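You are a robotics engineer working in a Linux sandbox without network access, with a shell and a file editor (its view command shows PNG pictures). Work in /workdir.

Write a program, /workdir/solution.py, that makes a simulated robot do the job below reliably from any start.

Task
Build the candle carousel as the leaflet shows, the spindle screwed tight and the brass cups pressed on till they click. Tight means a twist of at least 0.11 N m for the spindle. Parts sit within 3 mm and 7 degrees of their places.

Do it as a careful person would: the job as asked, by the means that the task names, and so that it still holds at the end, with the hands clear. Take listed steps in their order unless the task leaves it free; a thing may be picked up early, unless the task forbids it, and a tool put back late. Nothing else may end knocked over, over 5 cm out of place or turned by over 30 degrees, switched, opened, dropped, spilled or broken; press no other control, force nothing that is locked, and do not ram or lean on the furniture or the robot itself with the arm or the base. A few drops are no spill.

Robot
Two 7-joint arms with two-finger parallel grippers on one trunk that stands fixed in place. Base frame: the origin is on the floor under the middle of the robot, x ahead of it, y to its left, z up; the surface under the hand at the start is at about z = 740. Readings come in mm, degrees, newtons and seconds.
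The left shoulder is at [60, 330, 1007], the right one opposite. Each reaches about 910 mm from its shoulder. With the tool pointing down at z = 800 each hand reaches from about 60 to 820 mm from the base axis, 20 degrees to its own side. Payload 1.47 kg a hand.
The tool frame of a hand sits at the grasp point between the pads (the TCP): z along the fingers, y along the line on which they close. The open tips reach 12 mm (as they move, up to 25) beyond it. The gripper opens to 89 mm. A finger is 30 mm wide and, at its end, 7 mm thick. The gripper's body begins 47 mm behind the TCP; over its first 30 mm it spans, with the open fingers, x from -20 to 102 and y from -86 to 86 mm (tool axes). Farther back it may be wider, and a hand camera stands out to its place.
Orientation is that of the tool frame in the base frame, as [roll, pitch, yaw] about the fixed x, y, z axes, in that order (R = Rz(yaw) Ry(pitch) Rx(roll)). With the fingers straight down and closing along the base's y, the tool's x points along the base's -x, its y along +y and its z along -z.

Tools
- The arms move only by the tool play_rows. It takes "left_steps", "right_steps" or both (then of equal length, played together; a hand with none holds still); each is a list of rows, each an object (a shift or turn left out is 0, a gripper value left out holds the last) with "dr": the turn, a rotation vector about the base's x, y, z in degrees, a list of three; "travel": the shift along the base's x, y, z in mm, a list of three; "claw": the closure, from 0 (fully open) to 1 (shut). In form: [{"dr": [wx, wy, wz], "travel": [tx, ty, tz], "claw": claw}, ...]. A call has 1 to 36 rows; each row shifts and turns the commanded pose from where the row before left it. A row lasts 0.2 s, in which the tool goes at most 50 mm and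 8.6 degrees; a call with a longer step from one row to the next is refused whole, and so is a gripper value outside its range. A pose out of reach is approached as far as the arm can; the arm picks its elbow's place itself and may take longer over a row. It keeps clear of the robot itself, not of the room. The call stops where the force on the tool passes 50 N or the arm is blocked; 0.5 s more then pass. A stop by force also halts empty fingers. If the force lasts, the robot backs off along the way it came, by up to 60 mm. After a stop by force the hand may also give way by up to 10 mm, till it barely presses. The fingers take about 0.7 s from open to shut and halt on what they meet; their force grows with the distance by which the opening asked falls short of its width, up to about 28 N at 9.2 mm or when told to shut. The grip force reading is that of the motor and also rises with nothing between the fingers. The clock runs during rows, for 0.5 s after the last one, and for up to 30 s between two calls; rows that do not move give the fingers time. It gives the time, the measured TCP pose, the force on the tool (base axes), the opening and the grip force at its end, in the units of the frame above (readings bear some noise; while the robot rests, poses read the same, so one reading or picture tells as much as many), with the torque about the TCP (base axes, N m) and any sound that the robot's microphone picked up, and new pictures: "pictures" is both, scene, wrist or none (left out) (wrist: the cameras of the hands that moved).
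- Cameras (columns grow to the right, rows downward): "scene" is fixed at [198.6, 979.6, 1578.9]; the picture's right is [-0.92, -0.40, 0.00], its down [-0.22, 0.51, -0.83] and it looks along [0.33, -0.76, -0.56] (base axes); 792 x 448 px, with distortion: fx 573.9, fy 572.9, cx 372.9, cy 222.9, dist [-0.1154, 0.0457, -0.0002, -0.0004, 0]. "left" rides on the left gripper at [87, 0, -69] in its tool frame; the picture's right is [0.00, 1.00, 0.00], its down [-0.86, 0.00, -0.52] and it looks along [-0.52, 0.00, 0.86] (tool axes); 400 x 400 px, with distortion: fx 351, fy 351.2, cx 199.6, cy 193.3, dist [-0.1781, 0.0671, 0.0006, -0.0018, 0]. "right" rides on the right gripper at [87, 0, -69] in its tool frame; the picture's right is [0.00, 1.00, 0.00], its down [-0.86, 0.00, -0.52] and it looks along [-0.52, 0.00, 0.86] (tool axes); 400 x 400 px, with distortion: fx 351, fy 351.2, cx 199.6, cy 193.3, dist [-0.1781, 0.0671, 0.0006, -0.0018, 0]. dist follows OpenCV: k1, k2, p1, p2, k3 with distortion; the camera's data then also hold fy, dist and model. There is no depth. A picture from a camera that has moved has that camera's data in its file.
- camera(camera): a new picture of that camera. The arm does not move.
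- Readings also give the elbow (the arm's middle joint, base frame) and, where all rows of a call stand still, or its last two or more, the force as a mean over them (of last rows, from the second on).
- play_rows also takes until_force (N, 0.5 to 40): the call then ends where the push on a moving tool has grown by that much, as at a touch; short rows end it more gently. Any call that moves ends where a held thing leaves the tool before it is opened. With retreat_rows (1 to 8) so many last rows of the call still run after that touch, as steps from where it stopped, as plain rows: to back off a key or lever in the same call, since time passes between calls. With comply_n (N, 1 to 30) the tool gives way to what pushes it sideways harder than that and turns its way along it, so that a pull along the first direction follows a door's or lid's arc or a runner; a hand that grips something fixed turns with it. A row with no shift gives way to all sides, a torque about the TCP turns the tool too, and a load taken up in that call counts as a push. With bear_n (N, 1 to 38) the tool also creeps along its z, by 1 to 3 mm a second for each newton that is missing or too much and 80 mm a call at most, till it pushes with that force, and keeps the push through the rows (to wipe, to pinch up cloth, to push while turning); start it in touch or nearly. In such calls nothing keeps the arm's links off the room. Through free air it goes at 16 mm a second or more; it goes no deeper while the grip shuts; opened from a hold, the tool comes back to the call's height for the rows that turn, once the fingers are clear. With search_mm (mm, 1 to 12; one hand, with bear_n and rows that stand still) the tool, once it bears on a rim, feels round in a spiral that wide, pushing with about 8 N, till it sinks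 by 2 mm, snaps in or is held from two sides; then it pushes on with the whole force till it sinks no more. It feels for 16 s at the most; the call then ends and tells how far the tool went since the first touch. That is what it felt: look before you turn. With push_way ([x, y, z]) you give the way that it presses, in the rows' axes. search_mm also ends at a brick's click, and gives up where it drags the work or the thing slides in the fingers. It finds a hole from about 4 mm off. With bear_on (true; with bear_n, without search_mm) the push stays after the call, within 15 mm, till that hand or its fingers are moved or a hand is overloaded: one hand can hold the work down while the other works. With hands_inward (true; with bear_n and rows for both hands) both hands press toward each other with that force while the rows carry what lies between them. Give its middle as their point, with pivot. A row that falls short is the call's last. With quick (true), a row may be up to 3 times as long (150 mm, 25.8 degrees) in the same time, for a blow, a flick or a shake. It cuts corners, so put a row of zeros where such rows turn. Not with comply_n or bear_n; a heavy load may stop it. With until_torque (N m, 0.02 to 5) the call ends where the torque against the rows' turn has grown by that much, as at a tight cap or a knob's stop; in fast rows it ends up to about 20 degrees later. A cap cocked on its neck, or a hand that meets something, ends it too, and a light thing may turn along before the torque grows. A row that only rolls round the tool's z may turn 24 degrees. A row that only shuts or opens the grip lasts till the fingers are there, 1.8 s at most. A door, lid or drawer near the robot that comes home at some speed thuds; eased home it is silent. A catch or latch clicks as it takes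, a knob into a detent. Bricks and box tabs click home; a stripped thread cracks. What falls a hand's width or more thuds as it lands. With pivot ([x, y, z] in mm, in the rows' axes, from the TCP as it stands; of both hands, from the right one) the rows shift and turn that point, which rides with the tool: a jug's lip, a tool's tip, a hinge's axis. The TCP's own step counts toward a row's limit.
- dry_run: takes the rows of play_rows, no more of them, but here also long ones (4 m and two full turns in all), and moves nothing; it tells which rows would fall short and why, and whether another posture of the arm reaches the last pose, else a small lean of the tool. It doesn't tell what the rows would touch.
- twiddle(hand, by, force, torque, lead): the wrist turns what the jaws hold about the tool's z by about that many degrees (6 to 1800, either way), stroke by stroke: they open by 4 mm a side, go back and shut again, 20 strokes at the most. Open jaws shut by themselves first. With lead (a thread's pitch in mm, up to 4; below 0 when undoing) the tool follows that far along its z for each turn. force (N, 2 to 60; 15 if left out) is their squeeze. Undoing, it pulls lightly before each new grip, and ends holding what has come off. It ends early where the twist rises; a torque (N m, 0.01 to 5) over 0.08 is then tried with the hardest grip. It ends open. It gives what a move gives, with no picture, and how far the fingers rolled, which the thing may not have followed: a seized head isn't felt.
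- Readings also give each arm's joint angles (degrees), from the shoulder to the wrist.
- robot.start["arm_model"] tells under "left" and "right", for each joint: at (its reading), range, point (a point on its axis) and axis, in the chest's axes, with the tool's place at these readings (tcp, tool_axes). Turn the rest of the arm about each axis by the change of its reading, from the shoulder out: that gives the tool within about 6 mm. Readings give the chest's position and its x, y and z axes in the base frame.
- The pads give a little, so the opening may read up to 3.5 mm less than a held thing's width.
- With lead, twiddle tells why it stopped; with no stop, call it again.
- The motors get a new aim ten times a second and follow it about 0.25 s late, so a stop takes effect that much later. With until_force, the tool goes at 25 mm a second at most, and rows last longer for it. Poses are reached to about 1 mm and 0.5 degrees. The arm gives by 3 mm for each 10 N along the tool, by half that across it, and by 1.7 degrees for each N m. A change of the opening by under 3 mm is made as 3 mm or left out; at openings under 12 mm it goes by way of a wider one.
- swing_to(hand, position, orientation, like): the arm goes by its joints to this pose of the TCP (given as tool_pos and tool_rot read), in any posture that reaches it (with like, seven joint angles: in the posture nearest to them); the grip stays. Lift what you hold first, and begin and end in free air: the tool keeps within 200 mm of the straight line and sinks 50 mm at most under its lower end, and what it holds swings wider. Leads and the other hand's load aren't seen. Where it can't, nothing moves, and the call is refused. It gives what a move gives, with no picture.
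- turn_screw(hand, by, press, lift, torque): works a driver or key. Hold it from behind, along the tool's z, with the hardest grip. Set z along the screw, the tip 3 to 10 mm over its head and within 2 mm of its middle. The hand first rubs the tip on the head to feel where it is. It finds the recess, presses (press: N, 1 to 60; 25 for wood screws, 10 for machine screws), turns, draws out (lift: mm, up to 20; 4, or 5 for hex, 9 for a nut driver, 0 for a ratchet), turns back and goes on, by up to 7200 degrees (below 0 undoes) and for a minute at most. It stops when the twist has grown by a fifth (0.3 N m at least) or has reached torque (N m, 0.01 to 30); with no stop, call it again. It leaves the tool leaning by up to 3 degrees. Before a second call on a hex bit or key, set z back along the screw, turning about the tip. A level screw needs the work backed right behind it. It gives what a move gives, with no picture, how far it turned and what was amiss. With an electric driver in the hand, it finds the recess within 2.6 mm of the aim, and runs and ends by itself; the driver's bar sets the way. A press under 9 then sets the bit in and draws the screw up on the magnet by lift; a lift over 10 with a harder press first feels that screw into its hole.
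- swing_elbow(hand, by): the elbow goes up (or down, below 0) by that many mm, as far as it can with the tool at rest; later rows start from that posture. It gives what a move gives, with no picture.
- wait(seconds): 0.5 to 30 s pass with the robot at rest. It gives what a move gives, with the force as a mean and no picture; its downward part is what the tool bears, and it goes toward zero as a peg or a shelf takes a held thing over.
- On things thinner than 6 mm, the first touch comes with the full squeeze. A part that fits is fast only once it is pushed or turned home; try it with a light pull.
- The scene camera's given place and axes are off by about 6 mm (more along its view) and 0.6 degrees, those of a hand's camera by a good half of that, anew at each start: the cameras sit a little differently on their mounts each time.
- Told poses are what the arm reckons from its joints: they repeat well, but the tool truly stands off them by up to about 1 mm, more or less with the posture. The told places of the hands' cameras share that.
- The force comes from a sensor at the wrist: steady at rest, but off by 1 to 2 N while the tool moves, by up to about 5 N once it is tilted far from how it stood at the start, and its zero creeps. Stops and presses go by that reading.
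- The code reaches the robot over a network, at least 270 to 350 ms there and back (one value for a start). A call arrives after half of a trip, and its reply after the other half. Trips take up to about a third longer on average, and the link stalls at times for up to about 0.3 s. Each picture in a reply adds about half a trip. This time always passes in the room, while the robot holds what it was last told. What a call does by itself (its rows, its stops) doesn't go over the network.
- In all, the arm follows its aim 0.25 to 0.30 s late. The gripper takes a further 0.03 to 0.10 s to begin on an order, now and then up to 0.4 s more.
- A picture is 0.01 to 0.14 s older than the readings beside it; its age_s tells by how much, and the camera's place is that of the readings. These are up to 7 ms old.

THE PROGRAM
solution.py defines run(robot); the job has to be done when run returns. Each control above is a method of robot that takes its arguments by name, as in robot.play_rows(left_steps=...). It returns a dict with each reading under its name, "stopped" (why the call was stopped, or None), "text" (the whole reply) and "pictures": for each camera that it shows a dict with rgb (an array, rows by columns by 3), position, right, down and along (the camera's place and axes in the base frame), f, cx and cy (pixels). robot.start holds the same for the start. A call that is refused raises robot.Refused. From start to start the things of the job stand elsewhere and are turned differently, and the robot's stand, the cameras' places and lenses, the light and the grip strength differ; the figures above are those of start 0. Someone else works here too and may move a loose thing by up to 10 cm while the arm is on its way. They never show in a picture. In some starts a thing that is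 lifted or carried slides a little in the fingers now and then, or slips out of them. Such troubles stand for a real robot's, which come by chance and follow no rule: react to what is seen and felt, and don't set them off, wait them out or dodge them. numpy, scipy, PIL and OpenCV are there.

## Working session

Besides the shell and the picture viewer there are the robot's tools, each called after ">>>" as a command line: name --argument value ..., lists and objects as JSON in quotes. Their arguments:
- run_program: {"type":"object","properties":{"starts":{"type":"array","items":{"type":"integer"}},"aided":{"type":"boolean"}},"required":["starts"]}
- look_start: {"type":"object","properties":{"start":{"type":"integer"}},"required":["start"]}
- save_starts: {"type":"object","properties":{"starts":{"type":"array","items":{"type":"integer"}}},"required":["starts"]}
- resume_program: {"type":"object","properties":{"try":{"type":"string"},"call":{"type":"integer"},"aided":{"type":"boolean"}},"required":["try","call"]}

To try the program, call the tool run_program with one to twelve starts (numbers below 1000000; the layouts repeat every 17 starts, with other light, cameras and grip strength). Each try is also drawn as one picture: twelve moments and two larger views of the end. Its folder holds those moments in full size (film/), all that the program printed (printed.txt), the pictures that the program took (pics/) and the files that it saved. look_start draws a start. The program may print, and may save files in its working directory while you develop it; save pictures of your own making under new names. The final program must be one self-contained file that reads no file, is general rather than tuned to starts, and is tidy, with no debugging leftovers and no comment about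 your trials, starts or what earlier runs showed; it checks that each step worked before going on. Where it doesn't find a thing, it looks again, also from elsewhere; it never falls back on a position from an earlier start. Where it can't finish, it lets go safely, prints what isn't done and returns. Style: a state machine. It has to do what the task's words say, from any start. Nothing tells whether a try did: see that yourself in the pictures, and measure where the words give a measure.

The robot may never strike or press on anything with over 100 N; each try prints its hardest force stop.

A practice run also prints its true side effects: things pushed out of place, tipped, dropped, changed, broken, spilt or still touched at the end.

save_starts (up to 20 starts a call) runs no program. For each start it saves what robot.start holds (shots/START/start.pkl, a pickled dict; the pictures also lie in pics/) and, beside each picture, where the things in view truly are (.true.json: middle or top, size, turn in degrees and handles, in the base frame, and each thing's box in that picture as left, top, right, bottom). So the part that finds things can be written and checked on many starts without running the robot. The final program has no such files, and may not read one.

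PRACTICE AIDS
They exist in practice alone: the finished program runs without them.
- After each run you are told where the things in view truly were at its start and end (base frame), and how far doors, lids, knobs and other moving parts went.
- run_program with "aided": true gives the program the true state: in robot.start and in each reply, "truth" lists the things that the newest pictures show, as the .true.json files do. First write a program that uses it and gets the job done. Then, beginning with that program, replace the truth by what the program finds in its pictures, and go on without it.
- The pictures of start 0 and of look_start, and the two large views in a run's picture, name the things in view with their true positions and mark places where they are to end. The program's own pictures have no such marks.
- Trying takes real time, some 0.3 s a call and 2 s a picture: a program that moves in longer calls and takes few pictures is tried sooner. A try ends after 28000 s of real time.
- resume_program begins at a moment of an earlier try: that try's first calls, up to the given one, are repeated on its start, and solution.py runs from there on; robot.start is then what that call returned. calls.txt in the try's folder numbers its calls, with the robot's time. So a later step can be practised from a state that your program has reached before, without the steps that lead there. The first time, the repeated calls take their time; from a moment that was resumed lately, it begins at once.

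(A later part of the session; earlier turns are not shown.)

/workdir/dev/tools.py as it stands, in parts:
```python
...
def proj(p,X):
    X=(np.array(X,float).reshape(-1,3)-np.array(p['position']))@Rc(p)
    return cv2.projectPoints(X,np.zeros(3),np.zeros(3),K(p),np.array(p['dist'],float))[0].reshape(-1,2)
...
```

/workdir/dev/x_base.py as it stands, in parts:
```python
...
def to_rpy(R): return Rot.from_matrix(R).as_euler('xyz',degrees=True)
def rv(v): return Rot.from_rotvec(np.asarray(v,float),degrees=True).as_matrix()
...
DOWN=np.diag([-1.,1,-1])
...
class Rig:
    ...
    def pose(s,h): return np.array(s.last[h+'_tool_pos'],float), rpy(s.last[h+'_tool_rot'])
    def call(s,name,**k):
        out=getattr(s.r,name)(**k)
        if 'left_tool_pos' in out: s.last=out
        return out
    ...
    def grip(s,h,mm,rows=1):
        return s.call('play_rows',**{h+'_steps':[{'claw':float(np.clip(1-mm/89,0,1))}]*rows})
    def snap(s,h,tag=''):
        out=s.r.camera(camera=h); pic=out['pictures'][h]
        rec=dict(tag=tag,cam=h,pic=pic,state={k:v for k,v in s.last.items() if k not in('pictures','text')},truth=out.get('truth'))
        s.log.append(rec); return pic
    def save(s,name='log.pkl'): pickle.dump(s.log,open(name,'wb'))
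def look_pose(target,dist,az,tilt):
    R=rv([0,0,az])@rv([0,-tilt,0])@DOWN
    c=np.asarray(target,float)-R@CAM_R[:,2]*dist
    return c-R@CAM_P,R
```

View /workdir/view/a.png

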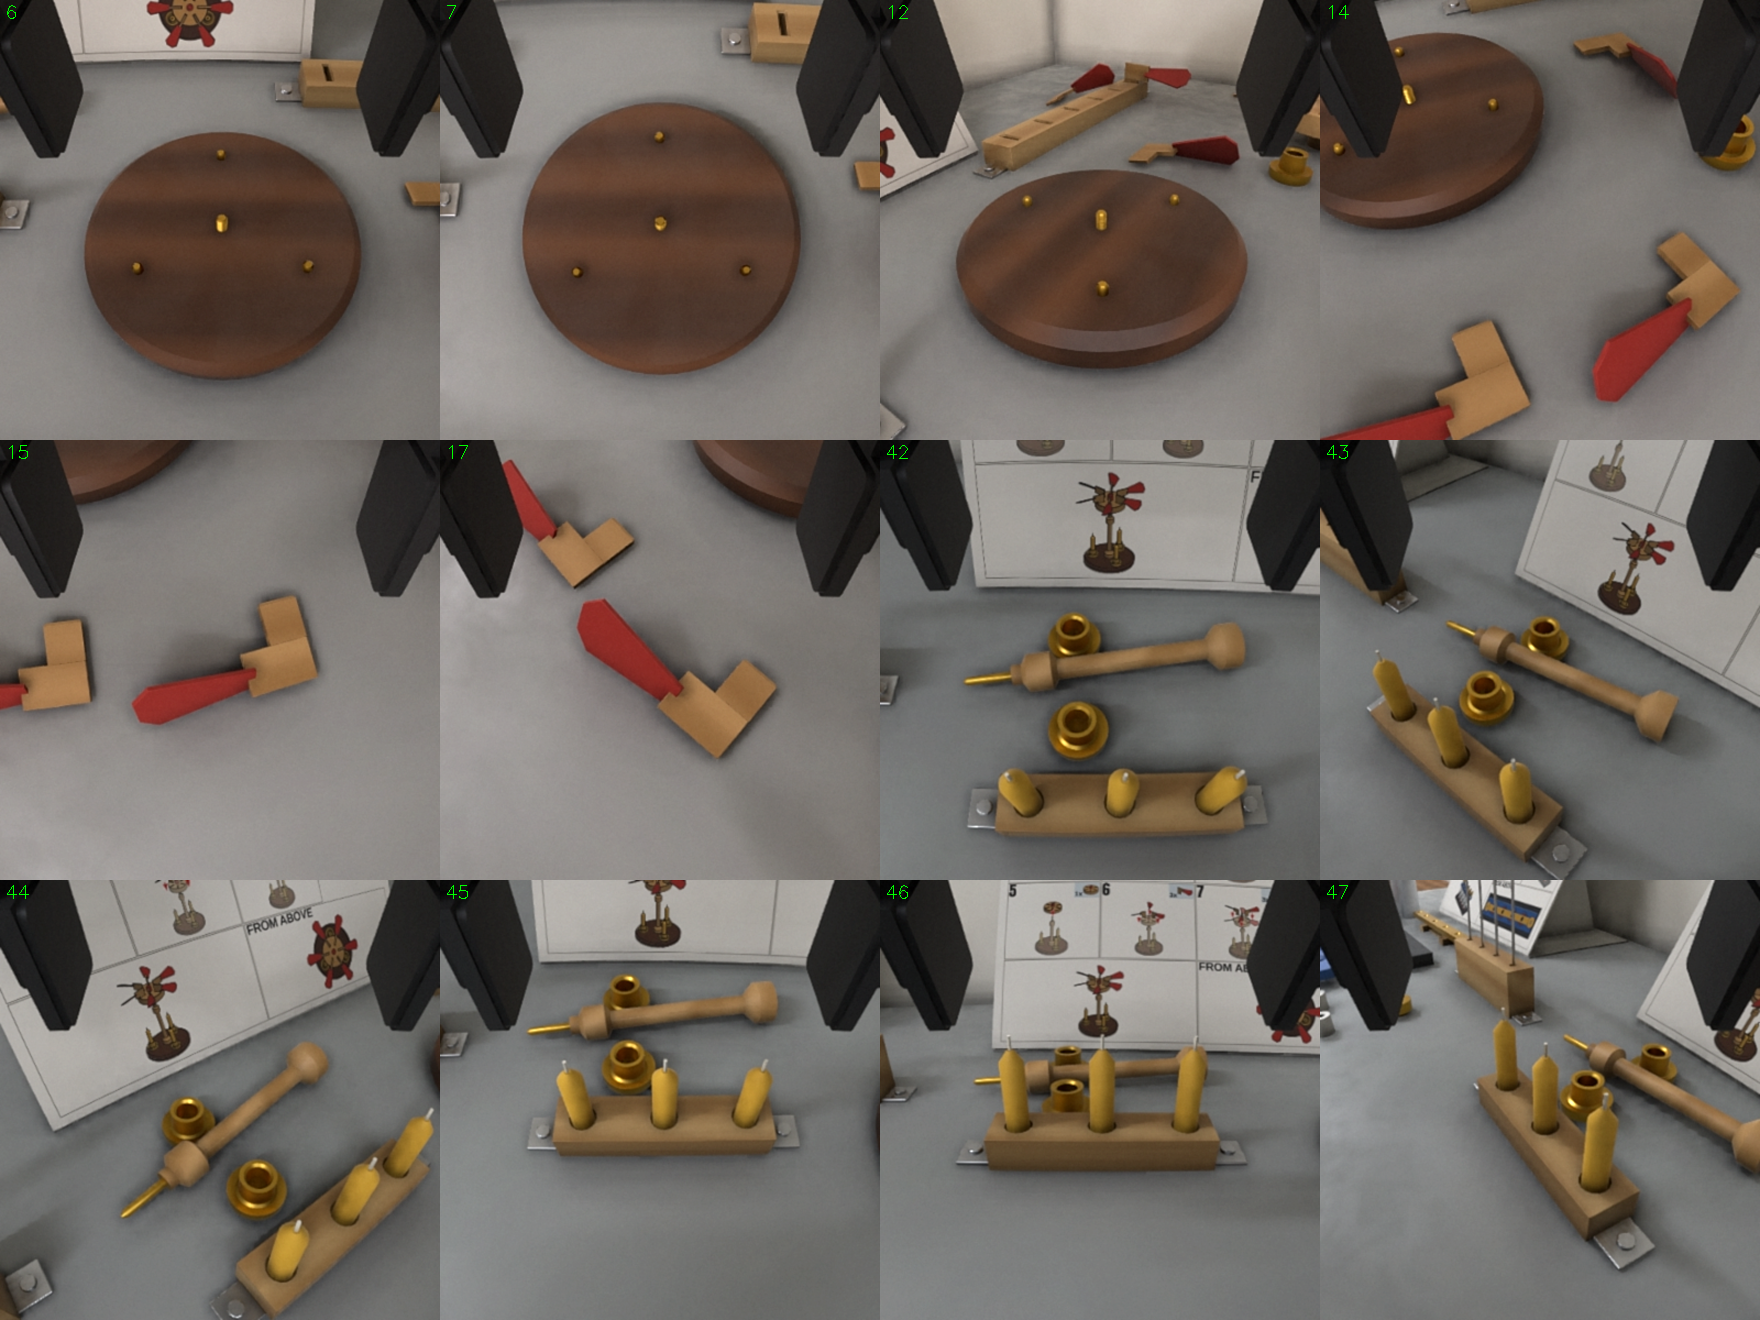

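```bash
cd /workdir/dev; python3 - <<'E'
import pickle,numpy as np
from scipy.spatial.transform import Rotation as Rot
np.set_printoptions(precision=2,suppress=True)
for st in (0,3):
  s=pickle.load(open(f'../shots/{st}/start.pkl','rb'))
  for h in ('left','right'):
    m=s['arm_model'][h]; P=np.array(m['point']); A=np.array(m['axis']); t=np.array(m['tcp']); T=np.array(m['tool_axes']).T
    for j in range(7):
        R=Rot.from_rotvec(-np.radians(m['at'][j])*A[j]/np.linalg.norm(A[j])).as_matrix()
        P[j+1:]=(P[j+1:]-P[j])@R.T+P[j]; A[j+1:]=A[j+1:]@R.T; t=R@(t-P[j])+P[j]; T=R@T
    print(h); print(np.c_[P,A]); print(t); print(T)
for st in range(17):
  s=pickle.load(open(f'../shots/{st}/start.pkl','rb'))
  print(st,s['left_joint angles'],s['right_joint angles'],{c:(round(s['pictures'][c]['f'],1),round(s['pictures'][c]['cx'],1),round(s['pictures'][c]['cy'],1),s['pictures'][c]['rgb'].shape[:2]) for c in ('left','right','scene')})
E
```

```text
left
[[ 60.   330.     0.     0.     0.    -1.  ]
 [ 60.   330.     0.    -0.     1.     0.  ]
 [ 60.02 329.99 293.03   0.     0.    -1.  ]
 [112.48 330.01 293.04   0.     1.    -0.  ]
 [ 34.94 330.06 635.6    0.    -0.    -1.  ]
 [ 34.94 330.06 635.6    0.     1.    -0.  ]
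 [-41.01 330.08 732.66   0.    -0.    -1.  ]]
[-41.04 330.08 882.46]
[[-1.  0. -0.]
 [-0. -1.  0.]
 [-0.  0.  1.]]
right
[[  60.   -330.      0.      0.      0.      1.  ]
 [  60.   -330.      0.      0.      1.      0.  ]
 [  60.03 -330.02  293.     -0.     -0.      1.  ]
 [ 112.47 -330.02  293.03   -0.      1.      0.  ]
 [  34.98 -330.08  635.52    0.     -0.      1.  ]
 [  34.98 -330.08  635.52   -0.      1.      0.  ]
 [ -41.07 -330.1   732.5    -0.     -0.      1.  ]]
[ -41.1  -330.16  882.3 ]
[[-1.  0. -0.]
 [-0. -1. -0.]
 [-0. -0.  1.]]
left
[[ 60.   330.     0.     0.     0.    -1.  ]
 [ 60.   330.     0.    -0.     1.     0.  ]
 [ 59.99 329.98 293.     0.     0.    -1.  ]
 [112.48 330.01 293.01  -0.     1.     0.  ]
 [ 35.   330.04 635.56  -0.     0.    -1.  ]
 [ 35.   330.04 635.56  -0.     1.     0.  ]
 [-41.01 329.95 732.52  -0.     0.    -1.  ]]
[-41.06 329.97 882.32]
[[-1.  0.  0.]
 [-0. -1. -0.]
 [ 0. -0.  1.]]
right
[[  60.   -330.      0.      0.      0.      1.  ]
 [  60.   -330.      0.      0.      1.      0.  ]
 [  60.03 -329.97  293.04    0.      0.      1.  ]
 [ 112.54 -330.    292.96    0.      1.      0.  ]
 [  35.04 -330.05  635.44    0.     -0.      1.  ]
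 [  35.04 -330.05  635.44    0.      1.      0.  ]
 [ -40.94 -330.05  732.48    0.     -0.      1.  ]]
[ -40.92 -330.12  882.28]
[[-1. -0.  0.]
 [ 0. -1. -0.]
 [ 0. -0.  1.]]
0 [77.9, -36.4, -45.5, 124.2, -25.4, 83.7, -138.3] [49.4, -17.5, -11.6, 116.0, -3.5, 81.2, -141.2] {'left': (351.0, 199.6, 193.3, (400, 400)), 'right': (351.0, 199.6, 193.3, (400, 400)), 'scene': (573.9, 372.9, 222.9, (448, 792))}
1 [78.1, -18.8, -45.1, 113.5, -13.4, 80.2, -143.2] [62.0, -10.8, -43.4, 122.1, -8.1, 66.1, -157.6] {'left': (351.0, 199.6, 193.3, (400, 400)), 'right': (351.0, 199.6, 193.3, (400, 400)), 'scene': (573.9, 372.9, 222.9, (448, 792))}
2 [39.9, -12.7, -13.4, 119.9, -3.1, 72.6, -152.3] [80.2, -32.7, -47.0, 122.0, -23.5, 82.3, -138.5] {'left': (351.0, 199.6, 193.3, (400, 400)), 'right': (351.0, 199.6, 193.3, (400, 400)), 'scene': (573.9, 372.9, 222.9, (448, 792))}
3 [-30.4, -15.9, -17.7, 122.8, -5.0, 72.5, 134.0] [30.5, -4.3, 0.1, 111.7, 0.0, 72.6, -149.4] {'left': (351.0, 199.6, 193.3, (400, 400)), 'right': (351.0, 199.6, 193.3, (400, 400)), 'scene': (551.5, 372.9, 222.9, (448, 792))}
4 [57.3, -12.6, -28.2, 117.4, -6.2, 73.7, -148.7] [43.3, -17.5, -18.3, 120.3, -5.6, 76.4, -152.9] {'left': (351.0, 199.6, 193.3, (400, 400)), 'right': (351.0, 199.6, 193.3, (400, 400)), 'scene': (573.9, 372.9, 222.9, (448, 792))}
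5 [28.5, -6.5, 0.1, 118.2, 0.0, 68.3, -151.3] [36.4, -10.8, -26.5, 122.0, -5.3, 67.9, -167.8] {'left': (351.0, 199.6, 193.3, (400, 400)), 'right': (351.0, 199.6, 193.3, (400, 400)), 'scene': (468.4, 372.9, 222.9, (448, 792))}
6 [39.7, -15.0, -14.2, 118.9, -3.8, 75.6, -153.1] [82.5, -28.2, -47.9, 117.1, -20.8, 83.0, -139.2] {'left': (351.0, 199.6, 193.3, (400, 400)), 'right': (351.0, 199.6, 193.3, (400, 400)), 'scene': (573.9, 372.9, 222.9, (448, 792))}
7 [-26.8, 7.6, -15.3, 97.6, 2.0, 75.2, 137.5] [62.9, -19.1, -35.4, 124.7, -11.6, 71.5, -147.3] {'left': (351.0, 199.6, 193.3, (400, 400)), 'right': (351.0, 199.6, 193.3, (400, 400)), 'scene': (523.0, 372.9, 222.9, (448, 792))}
8 [60.6, -20.3, -21.4, 117.1, -7.5, 81.9, -138.4] [-58.9, 37.6, 89.5, 101.6, -38.3, 80.5, -142.2] {'left': (351.0, 199.6, 193.3, (400, 400)), 'right': (351.0, 199.6, 193.3, (400, 400)), 'scene': (444.7, 372.9, 222.9, (448, 792))}
9 [31.6, -6.5, -2.7, 118.1, -0.3, 68.4, -151.0] [-54.8, -25.1, 46.8, 121.6, 18.6, 76.9, 164.8] {'left': (351.0, 199.6, 193.3, (400, 400)), 'right': (351.0, 199.6, 193.3, (400, 400)), 'scene': (413.2, 372.9, 222.9, (448, 792))}
10 [42.0, -14.0, -4.0, 116.7, -0.9, 77.1, -141.5] [64.8, -27.3, -56.0, 125.7, -23.6, 71.9, -160.3] {'left': (351.0, 199.6, 193.3, (400, 400)), 'right': (351.0, 199.6, 193.3, (400, 400)), 'scene': (573.9, 372.9, 222.9, (448, 792))}
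11 [27.5, -4.9, 2.5, 114.8, 0.2, 70.1, -150.1] [42.4, -19.2, -31.1, 131.0, -10.7, 66.1, -162.9] {'left': (351.0, 199.6, 193.3, (400, 400)), 'right': (351.0, 199.6, 193.3, (400, 400)), 'scene': (452.1, 372.9, 222.9, (448, 792))}
12 [40.2, -11.8, -13.2, 117.7, -2.8, 73.8, -152.0] [55.2, -25.7, -29.7, 122.8, -12.6, 80.1, -149.9] {'left': (351.0, 199.6, 193.3, (400, 400)), 'right': (351.0, 199.6, 193.3, (400, 400)), 'scene': (475.1, 372.9, 222.9, (448, 792))}
13 [61.1, -23.5, -22.4, 118.1, -8.8, 83.9, -138.6] [54.5, -26.0, -29.8, 125.9, -12.9, 77.4, -150.0] {'left': (351.0, 199.6, 193.3, (400, 400)), 'right': (351.0, 199.6, 193.3, (400, 400)), 'scene': (435.9, 372.9, 222.9, (448, 792))}
14 [40.7, -7.2, -11.6, 117.0, -1.6, 70.1, -150.2] [76.5, -39.1, -42.6, 120.6, -25.2, 90.2, -139.1] {'left': (351.0, 199.6, 193.3, (400, 400)), 'right': (351.0, 199.6, 193.3, (400, 400)), 'scene': (573.9, 372.9, 222.9, (448, 792))}
15 [76.2, -29.6, -46.2, 126.1, -21.6, 76.3, -140.6] [48.5, -18.0, -11.1, 116.8, -3.4, 80.8, -141.6] {'left': (351.0, 199.6, 193.3, (400, 400)), 'right': (351.0, 199.6, 193.3, (400, 400)), 'scene': (564.3, 372.9, 222.9, (448, 792))}
16 [45.5, -30.7, -24.5, 128.1, -12.4, 80.5, -153.9] [49.6, -16.6, -23.1, 119.6, -6.6, 75.8, -151.0] {'left': (351.0, 199.6, 193.3, (400, 400)), 'right': (351.0, 199.6, 193.3, (400, 400)), 'scene': (518.7, 372.9, 222.9, (448, 792))}
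```

```bash
cd /workdir/dev; cat > x_kin.py <<'E'
SHOULDER={'left':np.array([60.,330,1007]),'right':np.array([60.,-330,1007])}
SIGN={'left':np.array([-1,1,-1,1,-1,1,-1.]),'right':np.ones(7)}
LOW=np.array([-175,-116,-175,-3,-175,-95,-175.]); HIGH=np.array([175,118,175,181,175,178,175.])
UPPER=np.array([52.5,0,293]); FORE=np.array([-77.5,0,342.5]); WRIST=np.array([-76.,0,97]); TOOL=149.8
def Rz(a):
    a=np.radians(a); c,s=np.cos(a),np.sin(a); o=np.zeros_like(c)
    return np.moveaxis(np.array([[c,-s,o],[s,c,o],[o,o,o+1]]),(0,1),(-2,-1))
def Ry(a):
    a=np.radians(a); c,s=np.cos(a),np.sin(a); o=np.zeros_like(c)
    return np.moveaxis(np.array([[c,o,s],[o,o+1,o],[-s,o,c]]),(0,1),(-2,-1))
def frames(h,q):
    q=np.atleast_2d(q)*SIGN[h]
    R1=Rz(q[:,0]); R2=R1@Ry(q[:,1]); R3=R2@Rz(q[:,2]); R4=R3@Ry(q[:,3]); R5=R4@Rz(q[:,4]); R6=R5@Ry(q[:,5]); R7=R6@Rz(q[:,6]+180)
    S=np.tile(SHOULDER[h],(len(q),1)); E=S+R3@UPPER; W=E+R4@FORE; T=W+R6@(WRIST+[0,0,TOOL])
    return [(S,R1),(S,R2),(E,R3),(E,R4),(W,R5),(W,R6),(T,R7)]
def ik(h,p,R,q7=np.arange(-172,173,2.)):
    R6=R@Rz(-q7-180); d=p-SHOULDER[h]-R6@(WRIST+[0,0,TOOL])
    a,b=np.linalg.norm(UPPER),np.linalg.norm(FORE)
    c=((d*d).sum(1)-a*a-b*b)/(2*a*b); ok=np.abs(c)<1
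    R6,d,q7=R6[ok],d[ok],q7[ok]
    q4=np.degrees(np.arccos(c[ok])+math.atan2(UPPER[0],UPPER[2])-math.atan2(FORE[0],FORE[2]))
    v=Ry(-q4)@UPPER+FORE; d6=np.einsum('nij,ni->nj',R6,d); s5=-d6[:,1]/v[:,0]; ok=np.abs(s5)<1
    R6,q7,q4,v,d6,s5=[np.concatenate([x[ok]]*2) for x in (R6,q7,q4,v,d6,s5)]
    q5=np.degrees(np.arcsin(s5)); n=len(q5)//2; q5[n:]=180-q5[n:]
    q6=np.degrees(np.arctan2(v[:,0]*np.cos(np.radians(q5)),v[:,2])-np.arctan2(d6[:,0],d6[:,2]))
    U=R6@Ry(-q6)@Rz(-q5)@Ry(-q4)
    q2=np.degrees(np.arccos(np.clip(U[:,2,2],-1,1))); q1=np.degrees(np.arctan2(U[:,1,2],U[:,0,2])); q3=np.degrees(np.arctan2(U[:,2,1],-U[:,2,0]))
    Q=np.r_[np.c_[q1,q2,q3,q4,q5,q6,q7],np.c_[q1+180,-q2,q3+180,q4,q5,q6,q7]]*SIGN[h]
    Q=(Q+180)%360-180
    return Q[((Q>LOW+3)&(Q<HIGH-3)).all(1)]
LINKS=[(0,(0,0,-260),(0,0,-110),60),(0,(0,0,-100),(0,-25,0),50),
 (1,(0,-40,0),(0,80,0),48),(1,(0,80,0),(0,70,90),45),(1,(0,70,90),(0,0,170),46),
 (2,(-52,0,-110),(0,20,0),48),(2,(0,40,0),(0,-75,0),45),
 (3,(0,-72,0),(-40,-65,90),44),(3,(-40,-65,90),(-77,0,150),44),
 (4,(0,0,-180),(0,0,-140),42),(4,(0,0,-140),(0,60,-70),36),(4,(0,60,-70),(0,65,0),36),(4,(0,65,0),(0,-25,0),40),
 (5,(0,0,0),(-76,0,-10),42),(5,(-76,0,-10),(-76,0,70),42)]
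E
cat x_base.py x_kin.py > lib0.py; python3 - <<'E'
from tools import *
from lib0 import *
L=pickle.load(open('../runs/003_start0/log.pkl','rb'))
s=pickle.load(open('../shots/0/start.pkl','rb'))
for h in ('left','right'):
    T,R=frames(h,s[h+'_joint angles'])[-1]; print(T,s[h+'_tool_pos'])
    Q=ik(h,T[0],R[0]); print(len(Q),np.abs(frames(h,Q)[-1][0]-T).max(),np.abs(frames(h,Q)[-1][1]-R).max(),np.abs(Q-s[h+'_joint angles']).max(1).min())
def draw(pic,st):
    im=cv2.resize(pic['rgb'][:,:,::-1],None,fx=1.1,fy=1.1).copy()
    for h in ('left','right'):
        F=frames(h,st[h+'_joint angles']); m=np.zeros(im.shape[:2],np.uint8)
        for k,a,b,r in LINKS:
            for t in np.linspace(0,1,8):
                c=F[k][0][0]+F[k][1][0]@(np.array(a)*(1-t)+np.array(b)*t)
                z=(c-pic['position'])@np.array(pic['along'])
                u=proj(pic,c)[0]*1.1
                if np.abs(u).max()<2000: cv2.circle(m,tuple(u.astype(int)),int(1.1*r*pic['f']/z),255,-1)
        cs,_=cv2.findContours(m,cv2.RETR_LIST,cv2.CHAIN_APPROX_NONE); cv2.drawContours(im,cs,-1,(0,0,255) if h=='left' else (0,200,0),1)
    return im
ims=[draw(L[-1]['pic'],L[-1]['state'])]
for i in (1,2,3,4,10):
    s=pickle.load(open(f'../shots/{i}/start.pkl','rb')); ims.append(draw(s['pictures']['scene'],s))
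cv2.imwrite('../view/b.png',np.vstack([np.hstack(ims[i:i+2]) for i in (0,2,4)]))
E
```

```text
[[ 406.65503007  223.00616522 1050.55522297]] [406.5, 222.7, 1050.1]
216 5.968558980384842e-13 1.5742615544489524e-15 0.5034745266330276
[[ 377.43621917 -102.76116528 1079.00190794]] [377.3, -102.9, 1078.9]
166 4.547473508864641e-13 1.3556050813129383e-15 3.3184025904294785
```

View /workdir/view/b.png

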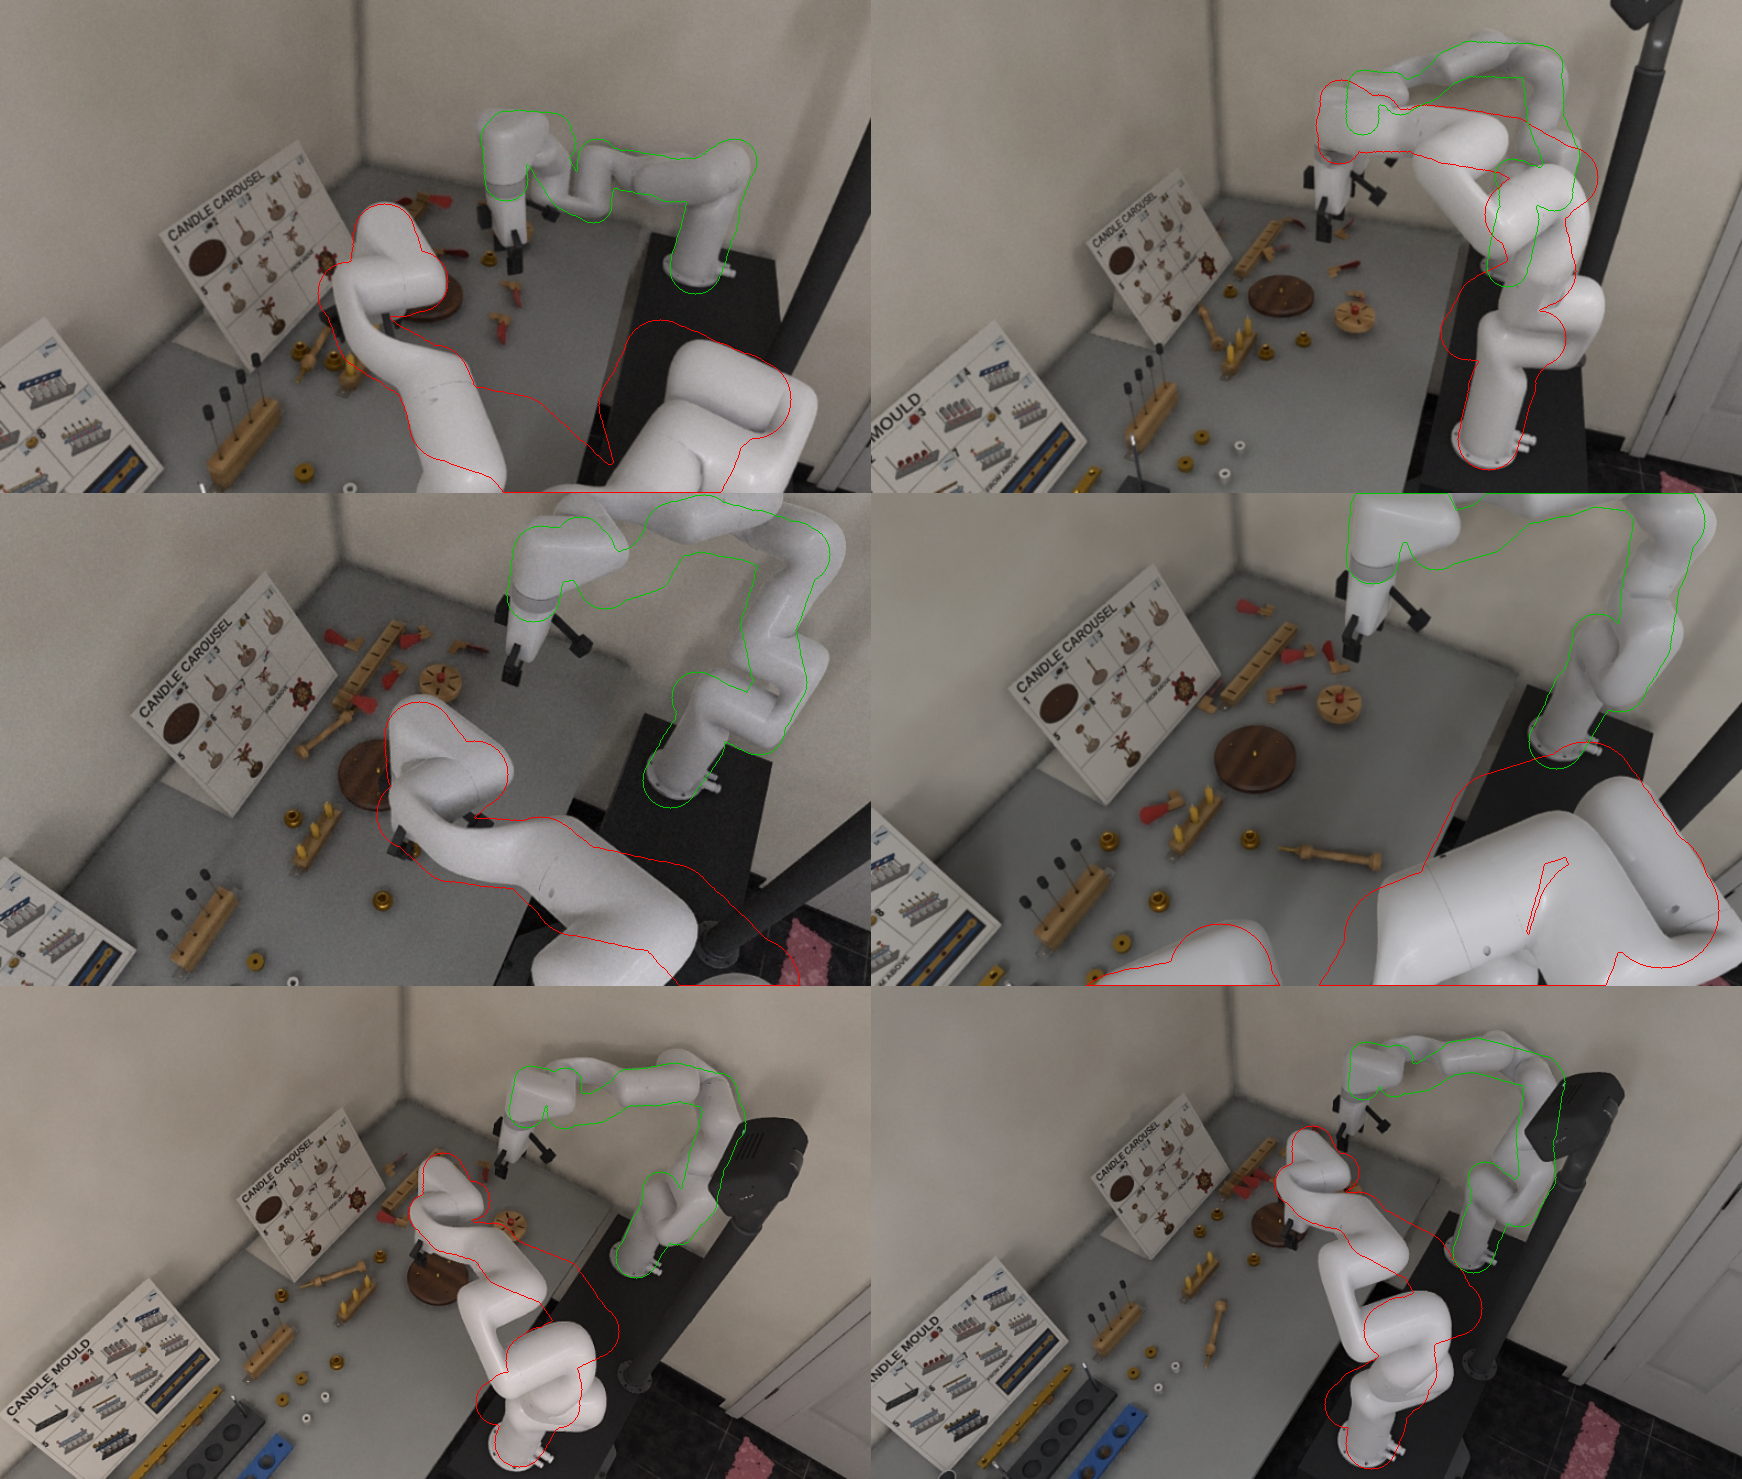

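```bash
cd /workdir/dev; python3 - <<'E'
s=open('x_kin.py').read()
s=s[:s.index('LINKS=')]+'''LINKS=[(0,(0,0,-260),(0,0,-130),60),(0,(0,0,-110),(0,0,0),48),
 (1,(0,-5,0),(0,95,0),48),(1,(0,95,0),(0,90,80),42),(1,(0,90,80),(0,0,110),44),(1,(0,0,110),(0,0,200),46),
 (2,(-52,0,-110),(-10,0,-10),46),(2,(0,5,0),(0,-88,0),45),
 (3,(0,-88,0),(-65,-85,85),38),(3,(-65,-85,85),(-77,0,100),42),(3,(-77,0,100),(-77,0,190),42),
 (4,(0,0,-160),(0,-60,-80),36),(4,(0,-60,-80),(0,-68,0),32),(4,(0,-65,0),(0,25,0),40),
 (5,(0,15,0),(-76,0,-10),42),(5,(-76,0,-10),(-76,0,70),42)]
'''
open('x_kin.py','w').write(s)
E
cat x_base.py x_kin.py > lib0.py; python3 - <<'E'
from tools import *
from lib0 import *
L=pickle.load(open('../runs/003_start0/log.pkl','rb'))
def draw(pic,st):
    im=cv2.resize(pic['rgb'][:,:,::-1],None,fx=1.1,fy=1.1).copy()
    for h in ('left','right'):
        F=frames(h,st[h+'_joint angles']); m=np.zeros(im.shape[:2],np.uint8)
        for k,a,b,r in LINKS:
            for t in np.linspace(0,1,8):
                c=F[k][0][0]+F[k][1][0]@((np.array(a)*(1-t)+np.array(b)*t)*[1,SIGN[h][0],1])
                z=(c-pic['position'])@np.array(pic['along'])
                u=proj(pic,c)[0]*1.1
                if np.abs(u).max()<2000: cv2.circle(m,tuple(u.astype(int)),int(1.1*r*pic['f']/z),255,-1)
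        cs,_=cv2.findContours(m,cv2.RETR_LIST,cv2.CHAIN_APPROX_NONE); cv2.drawContours(im,cs,-1,(0,0,255) if h=='left' else (0,200,0),1)
    return im[:,250:]
ims=[draw(L[-1]['pic'],L[-1]['state'])]
for i in (1,2,3,4,10):
    s=pickle.load(open(f'../shots/{i}/start.pkl','rb')); ims.append(draw(s['pictures']['scene'],s))
cv2.imwrite('../view/b.png',np.vstack([np.hstack(ims[i:i+3]) for i in (0,3)]))
def ymin(h,q):
    F=frames(h,q); return min((F[k][0][0]+F[k][1][0]@(np.array(e)*[1,SIGN[h][0],1]))[1]-r for k,a,b,r in LINKS for e in (a,b))
for q in ([47.0,-21.9,-14.6,120.5,-5.4,80.9,-145.7],[-25.8,89.7,104.2,98.0,-89.6,95.1,-170.4],[-25.0,114.9,118.1,114.0,-91.9,126.8,-136.2],[-25.1,101.8,111.1,112.4,-93.6,113.6,-76.1]): print(ymin('right',q))
for i in range(17): print(i,round(ymin('right',pickle.load(open(f'../shots/{i}/start.pkl','rb'))['right_joint angles'])),end='; ')
E
```

```text
-502.6068701854044
-463.045026666421
-454.067460387384
-459.0469962513988
0 -480; 1 -490; 2 -571; 3 -435; 4 -494; 5 -485; 6 -551; 7 -514; 8 -561; 9 -404; 10 -571; 11 -516; 12 -536; 13 -538; 14 -594; 15 -482; 16 -495; 
```

View /workdir/view/b.png

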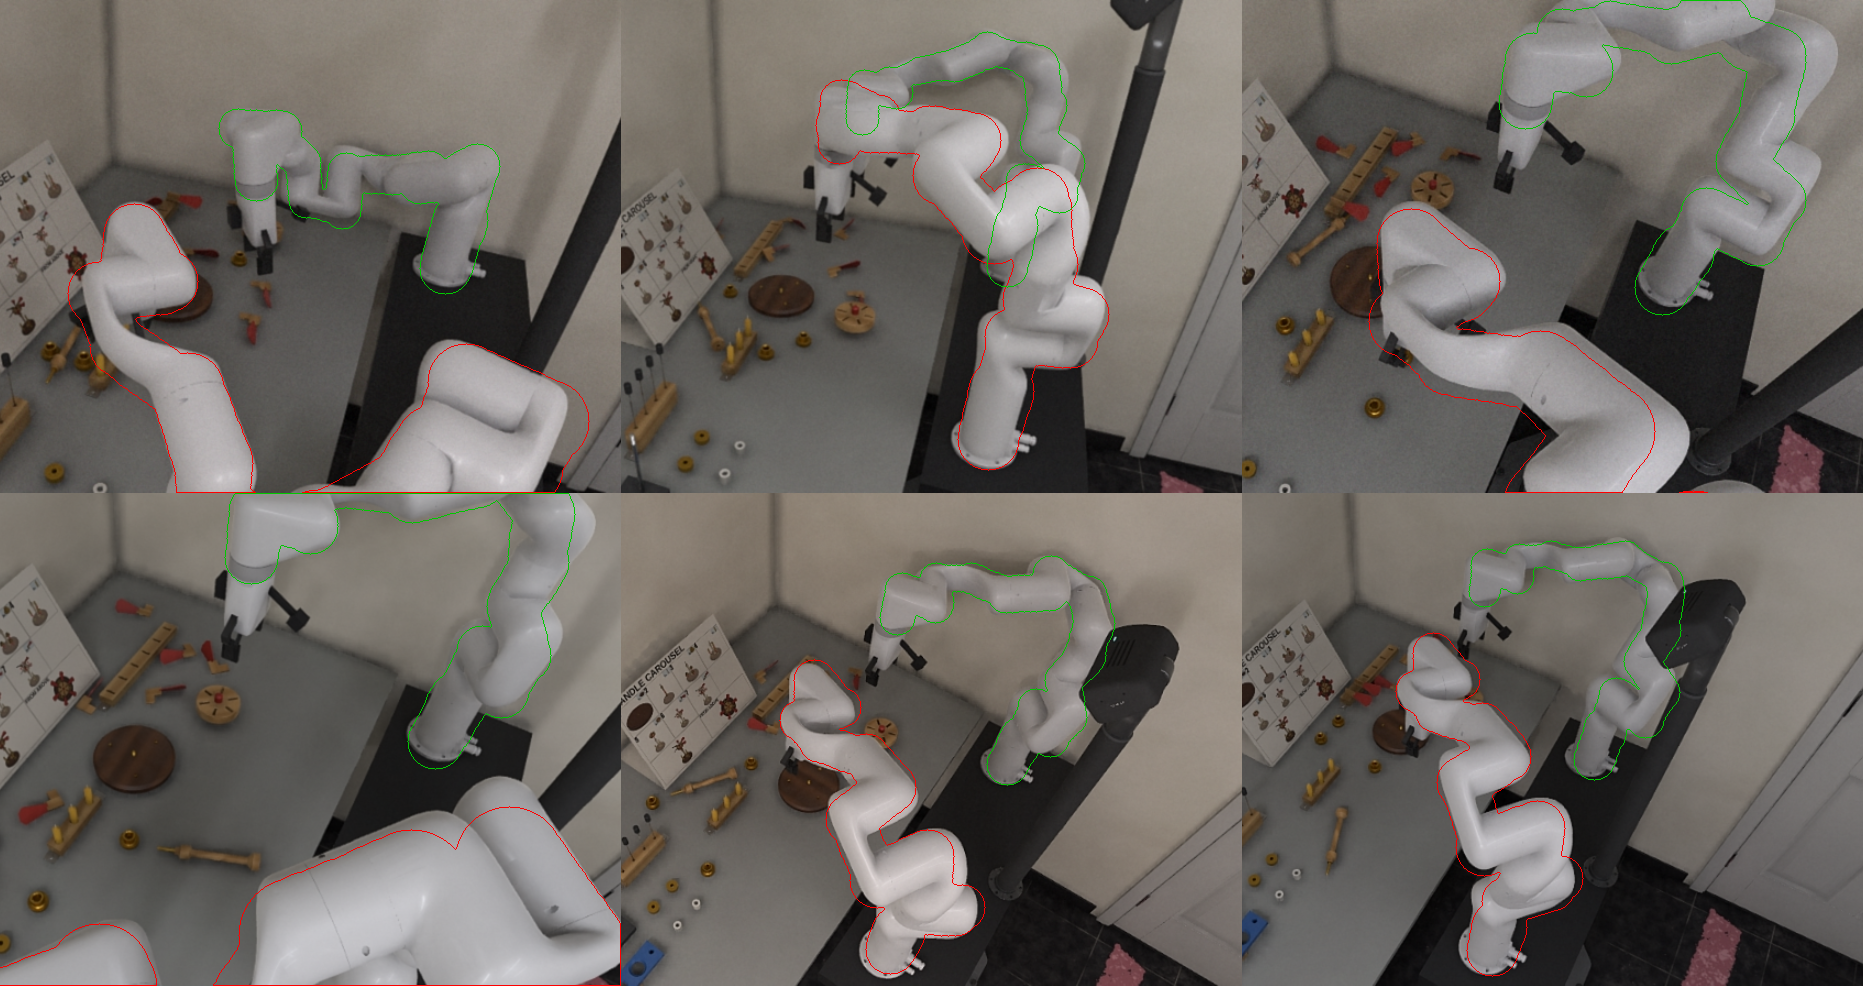

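```bash
cd /workdir/dev
python3 - <<'E'
s=open('x_kin.py').read()
s=s.replace("(2,(-52,0,-110),(-10,0,-10),46),","(2,(-52,0,-110),(-52,0,-15),46),(2,(-52,0,-60),(0,0,0),46),")
s+='''
def _spheres():
    out=[]
    for k,a,b,r in LINKS:
        n=int(np.linalg.norm(np.subtract(a,b))/35)+2
        out+=[(k,*(np.array(a)*(1-t)+np.array(b)*t),r) for t in np.linspace(0,1,n)]
    for y in (-40,0,40):
        for z in (-115,-80): out.append((6,0,y,z,36))
    out+=[(6,0,-62,-55,24),(6,0,62,-55,24),(6,0,-50,-20,18),(6,0,50,-20,18),(6,0,-48,0,16),(6,0,48,0,16),(6,92,0,-80,28),(6,55,0,-110,18)]
    return np.array(out)
SPH=_spheres()
def body(h,Q):
    F=frames(h,Q); out=np.empty((len(F[0][0]),len(SPH),3))
    for k in range(7):
        m=SPH[:,0]==k; loc=SPH[m,1:4]*[1,SIGN[h][0],1]
        out[:,m]=F[k][0][:,None]+np.einsum('nij,sj->nsi',F[k][1],loc)
    return out
'''
open('x_kin.py','w').write(s)
E
cat > x_plan.py <<'E'
OTHER={'left':'right','right':'left'}
class Rig2(Rig):
    room=np.array([0.,0.]); tall=[]
    def q(s,h): return np.array(s.last[h+'_joint angles'],float)
    def clear(s,h,Q,floor=True):
        C=body(h,Q); r=SPH[:,4]; x,y,z=C[...,0]-s.room[0],C[...,1]-s.room[1],C[...,2]
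        arm=(SPH[:,0]>0)&(SPH[:,0]<6)
        d=np.minimum(y+505,1000-x)-r
        lean=(800-x)*0.83+(z-740)*0.55
        d=np.minimum(d,np.maximum(np.maximum(lean,z-1010),-125-y)-r)
        d=np.minimum(d,np.maximum(np.maximum(np.abs(x-691)-12,430-y),z-905)-r)
        d=np.minimum(d,np.where(arm,z-830-r,1e3))
        if floor: d=np.minimum(d,np.where(SPH[:,0]==6,z-745-r,1e3))
        for c,rad,top in s.tall: d=np.minimum(d,np.maximum(np.hypot(C[...,0]-c[0],C[...,1]-c[1])-rad,z-top)-r)
        d=d[:,SPH[:,0]>0].min(1)
        O=body(OTHER[h],s.q(OTHER[h]))[0]; m=SPH[:,0]>1
        D=np.linalg.norm(C[:,m,None]-O[None,None],axis=-1)-r[m,None]-r[None]
        return np.minimum(d,D.min((1,2)))
    def posture(s,h,p,R,near=None,floor=True):
        Q=ik(h,np.asarray(p,float),R)
        if not len(Q): return None
        c=s.clear(h,Q,floor); E=frames(h,Q)[2][0]
        lim=np.minimum(Q-LOW,HIGH-Q); lim[:,3]=np.minimum(lim[:,3],Q[:,3]-23)
        cost=(np.maximum(0,25-lim)**2).sum(1)*0.1+np.maximum(0,45-c)**2*0.1+0.25*(np.abs(Q[:,2])+0.5*np.abs(Q[:,4]))+0.05*np.abs(Q-(s.q(h) if near is None else near)).sum(1)
        cost[c<8]=1e9; i=cost.argmin()
        return Q[i] if cost[i]<1e9 else None
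    def free(s,h,a,b,m):
        n=int(np.abs(a-b).max()/4)+2; Q=a+np.linspace(0,1,n)[:,None]*(b-a)
        T=frames(h,Q)[-1][0]
        return s.clear(h,Q).min()>m and T[:,2].min()>min(T[0,2],T[-1,2])-25
    def swing(s,h,p,R,q=None):
        q=s.posture(h,p,R) if q is None else q
        if q is None: print('no posture',h,np.round(p)); return False
        a=s.q(h); m=min(10,s.clear(h,np.array([a,q])).min()-3); path=None
        if s.free(h,a,q,m): path=[q]
        rng=np.random.default_rng(0)
        for i in range(200):
            if path: break
            v=np.clip((a+q)/2+rng.normal(0,8+i*0.3,7),LOW+5,HIGH-5)
            if s.free(h,a,v,m) and s.free(h,v,q,m): path=[v,q]
        if not path: print('no path'); return False
        for v in path:
            T,Rv=[x[0] for x in frames(h,v)[-1]]
            t0=s.last['t']
            try: o=s.call('swing_to',hand=h,position=T.tolist(),orientation=to_rpy(Rv).tolist(),like=v.tolist())
            except s.r.Refused as e: print('refused',e); return False
            print('swing',h,'dt %.1f'%(o['t']-t0),'dq',np.abs(s.q(h)-v).max().round(1),'dp',np.linalg.norm(s.pose(h)[0]-T).round(2),o['stopped'],s.q(h).round().astype(int).tolist())
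        return True
E
cat > e2.py <<'E'
def run(robot):
    g=Rig2(robot)
    def orbit(h,t,tag,views):
        for d,az,tilt in views:
            p,R=look_pose(t,d,az,tilt)
            if g.swing(h,p,R): g.snap(h,tag)
    g.swing('left',[400,400,1050],DOWN)
    A=[(0,0),(0,-31),(-60,0),(-120,0),(180,0),(120,0),(60,0),(60,20),(0,20),(-60,20)]
    orbit('right',[415,-67,750],'vane',[(175,a,t) for a,t in A])
    orbit('right',[498,-165,752],'cup',[(190,a,t) for a,t in A[:2]+A[3:5]+A[7:9]])
    orbit('right',[476,-269,780],'hub',[(200,a,t) for a,t in A[:5]+A[8:]]+[(230,-30,35)])
    orbit('right',[698,-320,770],'rackvane',[(190,0,0),(190,0,-25),(200,-50,10),(200,0,20),(200,-60,25)])
    orbit('right',[587,17,760],'base',[(200,a,t) for a,t in A])
    # each hand seen by the other
    P=np.array([430.,-60,900])
    for az in (0,-90):
        Rr=rv([0,0,az])@DOWN
        g.swing('left',[400,400,1050],DOWN)
        g.swing('right',P,Rr)
        for la in (-90,-50):
            p,R=look_pose(P+[0,0,45],270,la,50)
            if g.swing('left',p,R):
                for w in ((89,60,30,5) if la==-90 else (89,5)):
                    g.grip('right',w); g.snap('left','grip%d'%w)
                    if az==0 and la==-90: g.snap('right','own%d'%w)
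    print(g.last['text'])
    g.snap('scene')
    g.save()
E
cat x_base.py x_kin.py x_plan.py e2.py > ../solution.py
```

```text
(no output)
```

>>> run_program --starts '[0]' --aided true

```text
start 0: the program ran to its end; ended at 200 s after 117 calls; force stops 0; side effects: none; picture: runs/004_start0/film.png
truly, at the start (base frame, mm): carousel base middle [587.0, 17.0, 756.0], turned -89.0 degrees; beeswax candle middle [610.0, 295.0, 777.0], turned -90.0 degrees; beeswax candle middle [610.0, 245.0, 777.0], turned -90.0 degrees; beeswax candle middle [610.0, 195.0, 777.0], turned -90.0 degrees; rotor hub middle [476.0, -269.0, 772.0], turned -162.0 degrees; rotor vane middle [412.0, 49.0, 750.0], turned 97.0 degrees; rotor vane middle [418.0, -67.0, 750.0], turned 106.0 degrees; rotor vane middle [591.0, -140.0, 750.0], turned -179.0 degrees; rotor vane middle [576.0, -381.0, 750.0], turned 108.0 degrees; rotor vane middle [783.0, -262.0, 763.0], turned -164.0 degrees; rotor vane middle [698.0, -320.0, 767.0], turned -180.0 degrees; candle cup middle [498.0, -165.0, 752.0], turned -30.0 degrees; candle cup middle [659.0, 269.0, 752.0], turned -128.0 degrees; candle cup middle [729.0, 274.0, 752.0], turned 19.0 degrees; spindle middle [704.0, 254.0, 754.0], turned 98.0 degrees; wick pin middle [691.0, 441.0, 823.0], turned -90.0 degrees
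truly, at the end (base frame, mm): carousel base middle [587.0, 17.0, 756.0], turned -89.0 degrees; beeswax candle middle [610.0, 295.0, 777.0], turned -90.0 degrees; beeswax candle middle [610.0, 245.0, 777.0], turned -90.0 degrees; beeswax candle middle [610.0, 195.0, 777.0], turned -90.0 degrees; rotor hub middle [442.0, -238.0, 772.0], turned -76.0 degrees; rotor vane middle [412.0, 49.0, 750.0], turned 97.0 degrees; rotor vane middle [418.0, -67.0, 750.0], turned 106.0 degrees; rotor vane middle [591.0, -140.0, 750.0], turned -179.0 degrees; rotor vane middle [576.0, -381.0, 750.0], turned 108.0 degrees; rotor vane middle [783.0, -262.0, 763.0], turned -164.0 degrees; rotor vane middle [698.0, -320.0, 767.0], turned -180.0 degrees; candle cup middle [498.0, -165.0, 752.0], turned -30.0 degrees; candle cup middle [659.0, 269.0, 752.0], turned -128.0 degrees; candle cup middle [729.0, 274.0, 752.0], turned 19.0 degrees; spindle middle [704.0, 254.0, 754.0], turned 98.0 degrees
10, 56, 52]
swing right dt 3.2 dq 2.0 dp 0.48 None [40, 53, -59, 81, 46, 72, 157]
no posture right [ 727. -320.  860.]
swing right dt 4.1 dq 0.3 dp 0.44 None [24, 40, -25, 89, 13, 64, 30]
swing right dt 4.0 dq 1.3 dp 0.27 None [6, 30, 0, 95, -11, 50, -117]
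swing right dt 6.9 dq 1.1 dp 0.59 None [47, 28, -48, 117, 40, 29, 153]
swing right dt 3.8 dq 1.4 dp 1.06 None [32, 28, -20, 109, 1, 41, 43]
swing right dt 3.6 dq 0.8 dp 0.23 None [13, 29, -1, 100, -32, 48, -86]
swing right dt 2.8 dq 0.5 dp 0.9 None [35, 34, -1, 87, 1, 58, -146]
no posture right [625.  17. 856.]
swing right dt 3.0 dq 1.2 dp 0.62 None [36, 37, -1, 82, 0, 61, -85]
swing right dt 2.7 dq 0.5 dp 0.21 None [34, 41, 0, 76, 0, 63, -26]
swing right dt 2.8 dq 0.8 dp 0.37 None [34, 40, -2, 77, 2, 63, 32]
swing right dt 2.8 dq 0.5 dp 0.5 None [32, 37, 0, 82, 0, 61, 92]
swing right dt 2.8 dq 1.2 dp 0.86 None [35, 34, -3, 88, 2, 59, 152]
swing right dt 2.3 dq 0.5 dp 0.64 None [27, 21, 2, 116, 21, 27, 132]
swing right dt 6.6 dq 1.2 dp 0.43 None [38, 22, 0, 114, -25, 31, -121]
swing right dt 2.8 dq 0.2 dp 0.37 None [43, 43, 2, 74, -23, 69, -66]
swing left dt 1.6 dq 1.7 dp 0.41 None [66, -53, -50, 125, -38, 94, -153]
swing right dt 2.7 dq 3.0 dp 0.73 None [36, 2, 0, 126, 0, 52, -143]
swing left dt 5.5 dq 1.6 dp 0.24 None [12, -15, -1, 137, 58, 62, 70]
swing left dt 3.8 dq 1.7 dp 0.68 None [83, -38, -18, 151, 122, -25, 58]
swing left dt 4.4 dq 1.0 dp 0.73 None [-53, -31, 32, 127, 16, 81, 153]
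swing right dt 2.9 dq 2.5 dp 0.52 None [37, 3, 0, 126, 0, 52, -54]
swing left dt 2.8 dq 0.5 dp 0.42 None [10, -16, 1, 138, 59, 62, 70]
swing left dt 3.4 dq 1.3 dp 0.65 None [83, -37, -18, 151, 122, -25, 59]
t: 198.4
left_tool_pos: [328.1, 60.8, 1008.3]
left_tool_rot: [179.5, 49.9, 129.7]
left_contact_force: [-0.1, -0.3, 0.6]
left_mean force: [-0.07, -0.35, 0.47]
left_ft_torque: [0.09, 0.02, 0.03]
left_opening: 88.9
left_grip_force: 0.1
left_joint angles: [82.9, -37.1, -17.9, 150.9, 121.8, -25.1, 59.0]
left_elbow: [58.9, 467.8, 1270.9]
right_tool_pos: [430.0, -59.5, 899.9]
right_tool_rot: [-179.9, 0.2, 90.1]
right_contact_force: [0.2, 0.1, -0.2]
right_mean force: [0.16, 0.06, -0.11]
right_ft_torque: [0.0, 0.03, 0.0]
right_opening: 5.9
right_grip_force: 0.0
right_joint angles: [36.6, 2.6, -0.4, 125.5, -0.2, 52.1, -53.7]
right_elbow: [113.1, -291.0, 1296.8]
right joints allow a turn about the tool's z of: [230.0, -120.0]
chest position: [-0.1, -0.1, 1007.0]
chest axes: [[1.0, 0.0, 0.0], [0.0, 1.0, 0.0], [0.0, 0.0, 1.0]]
```

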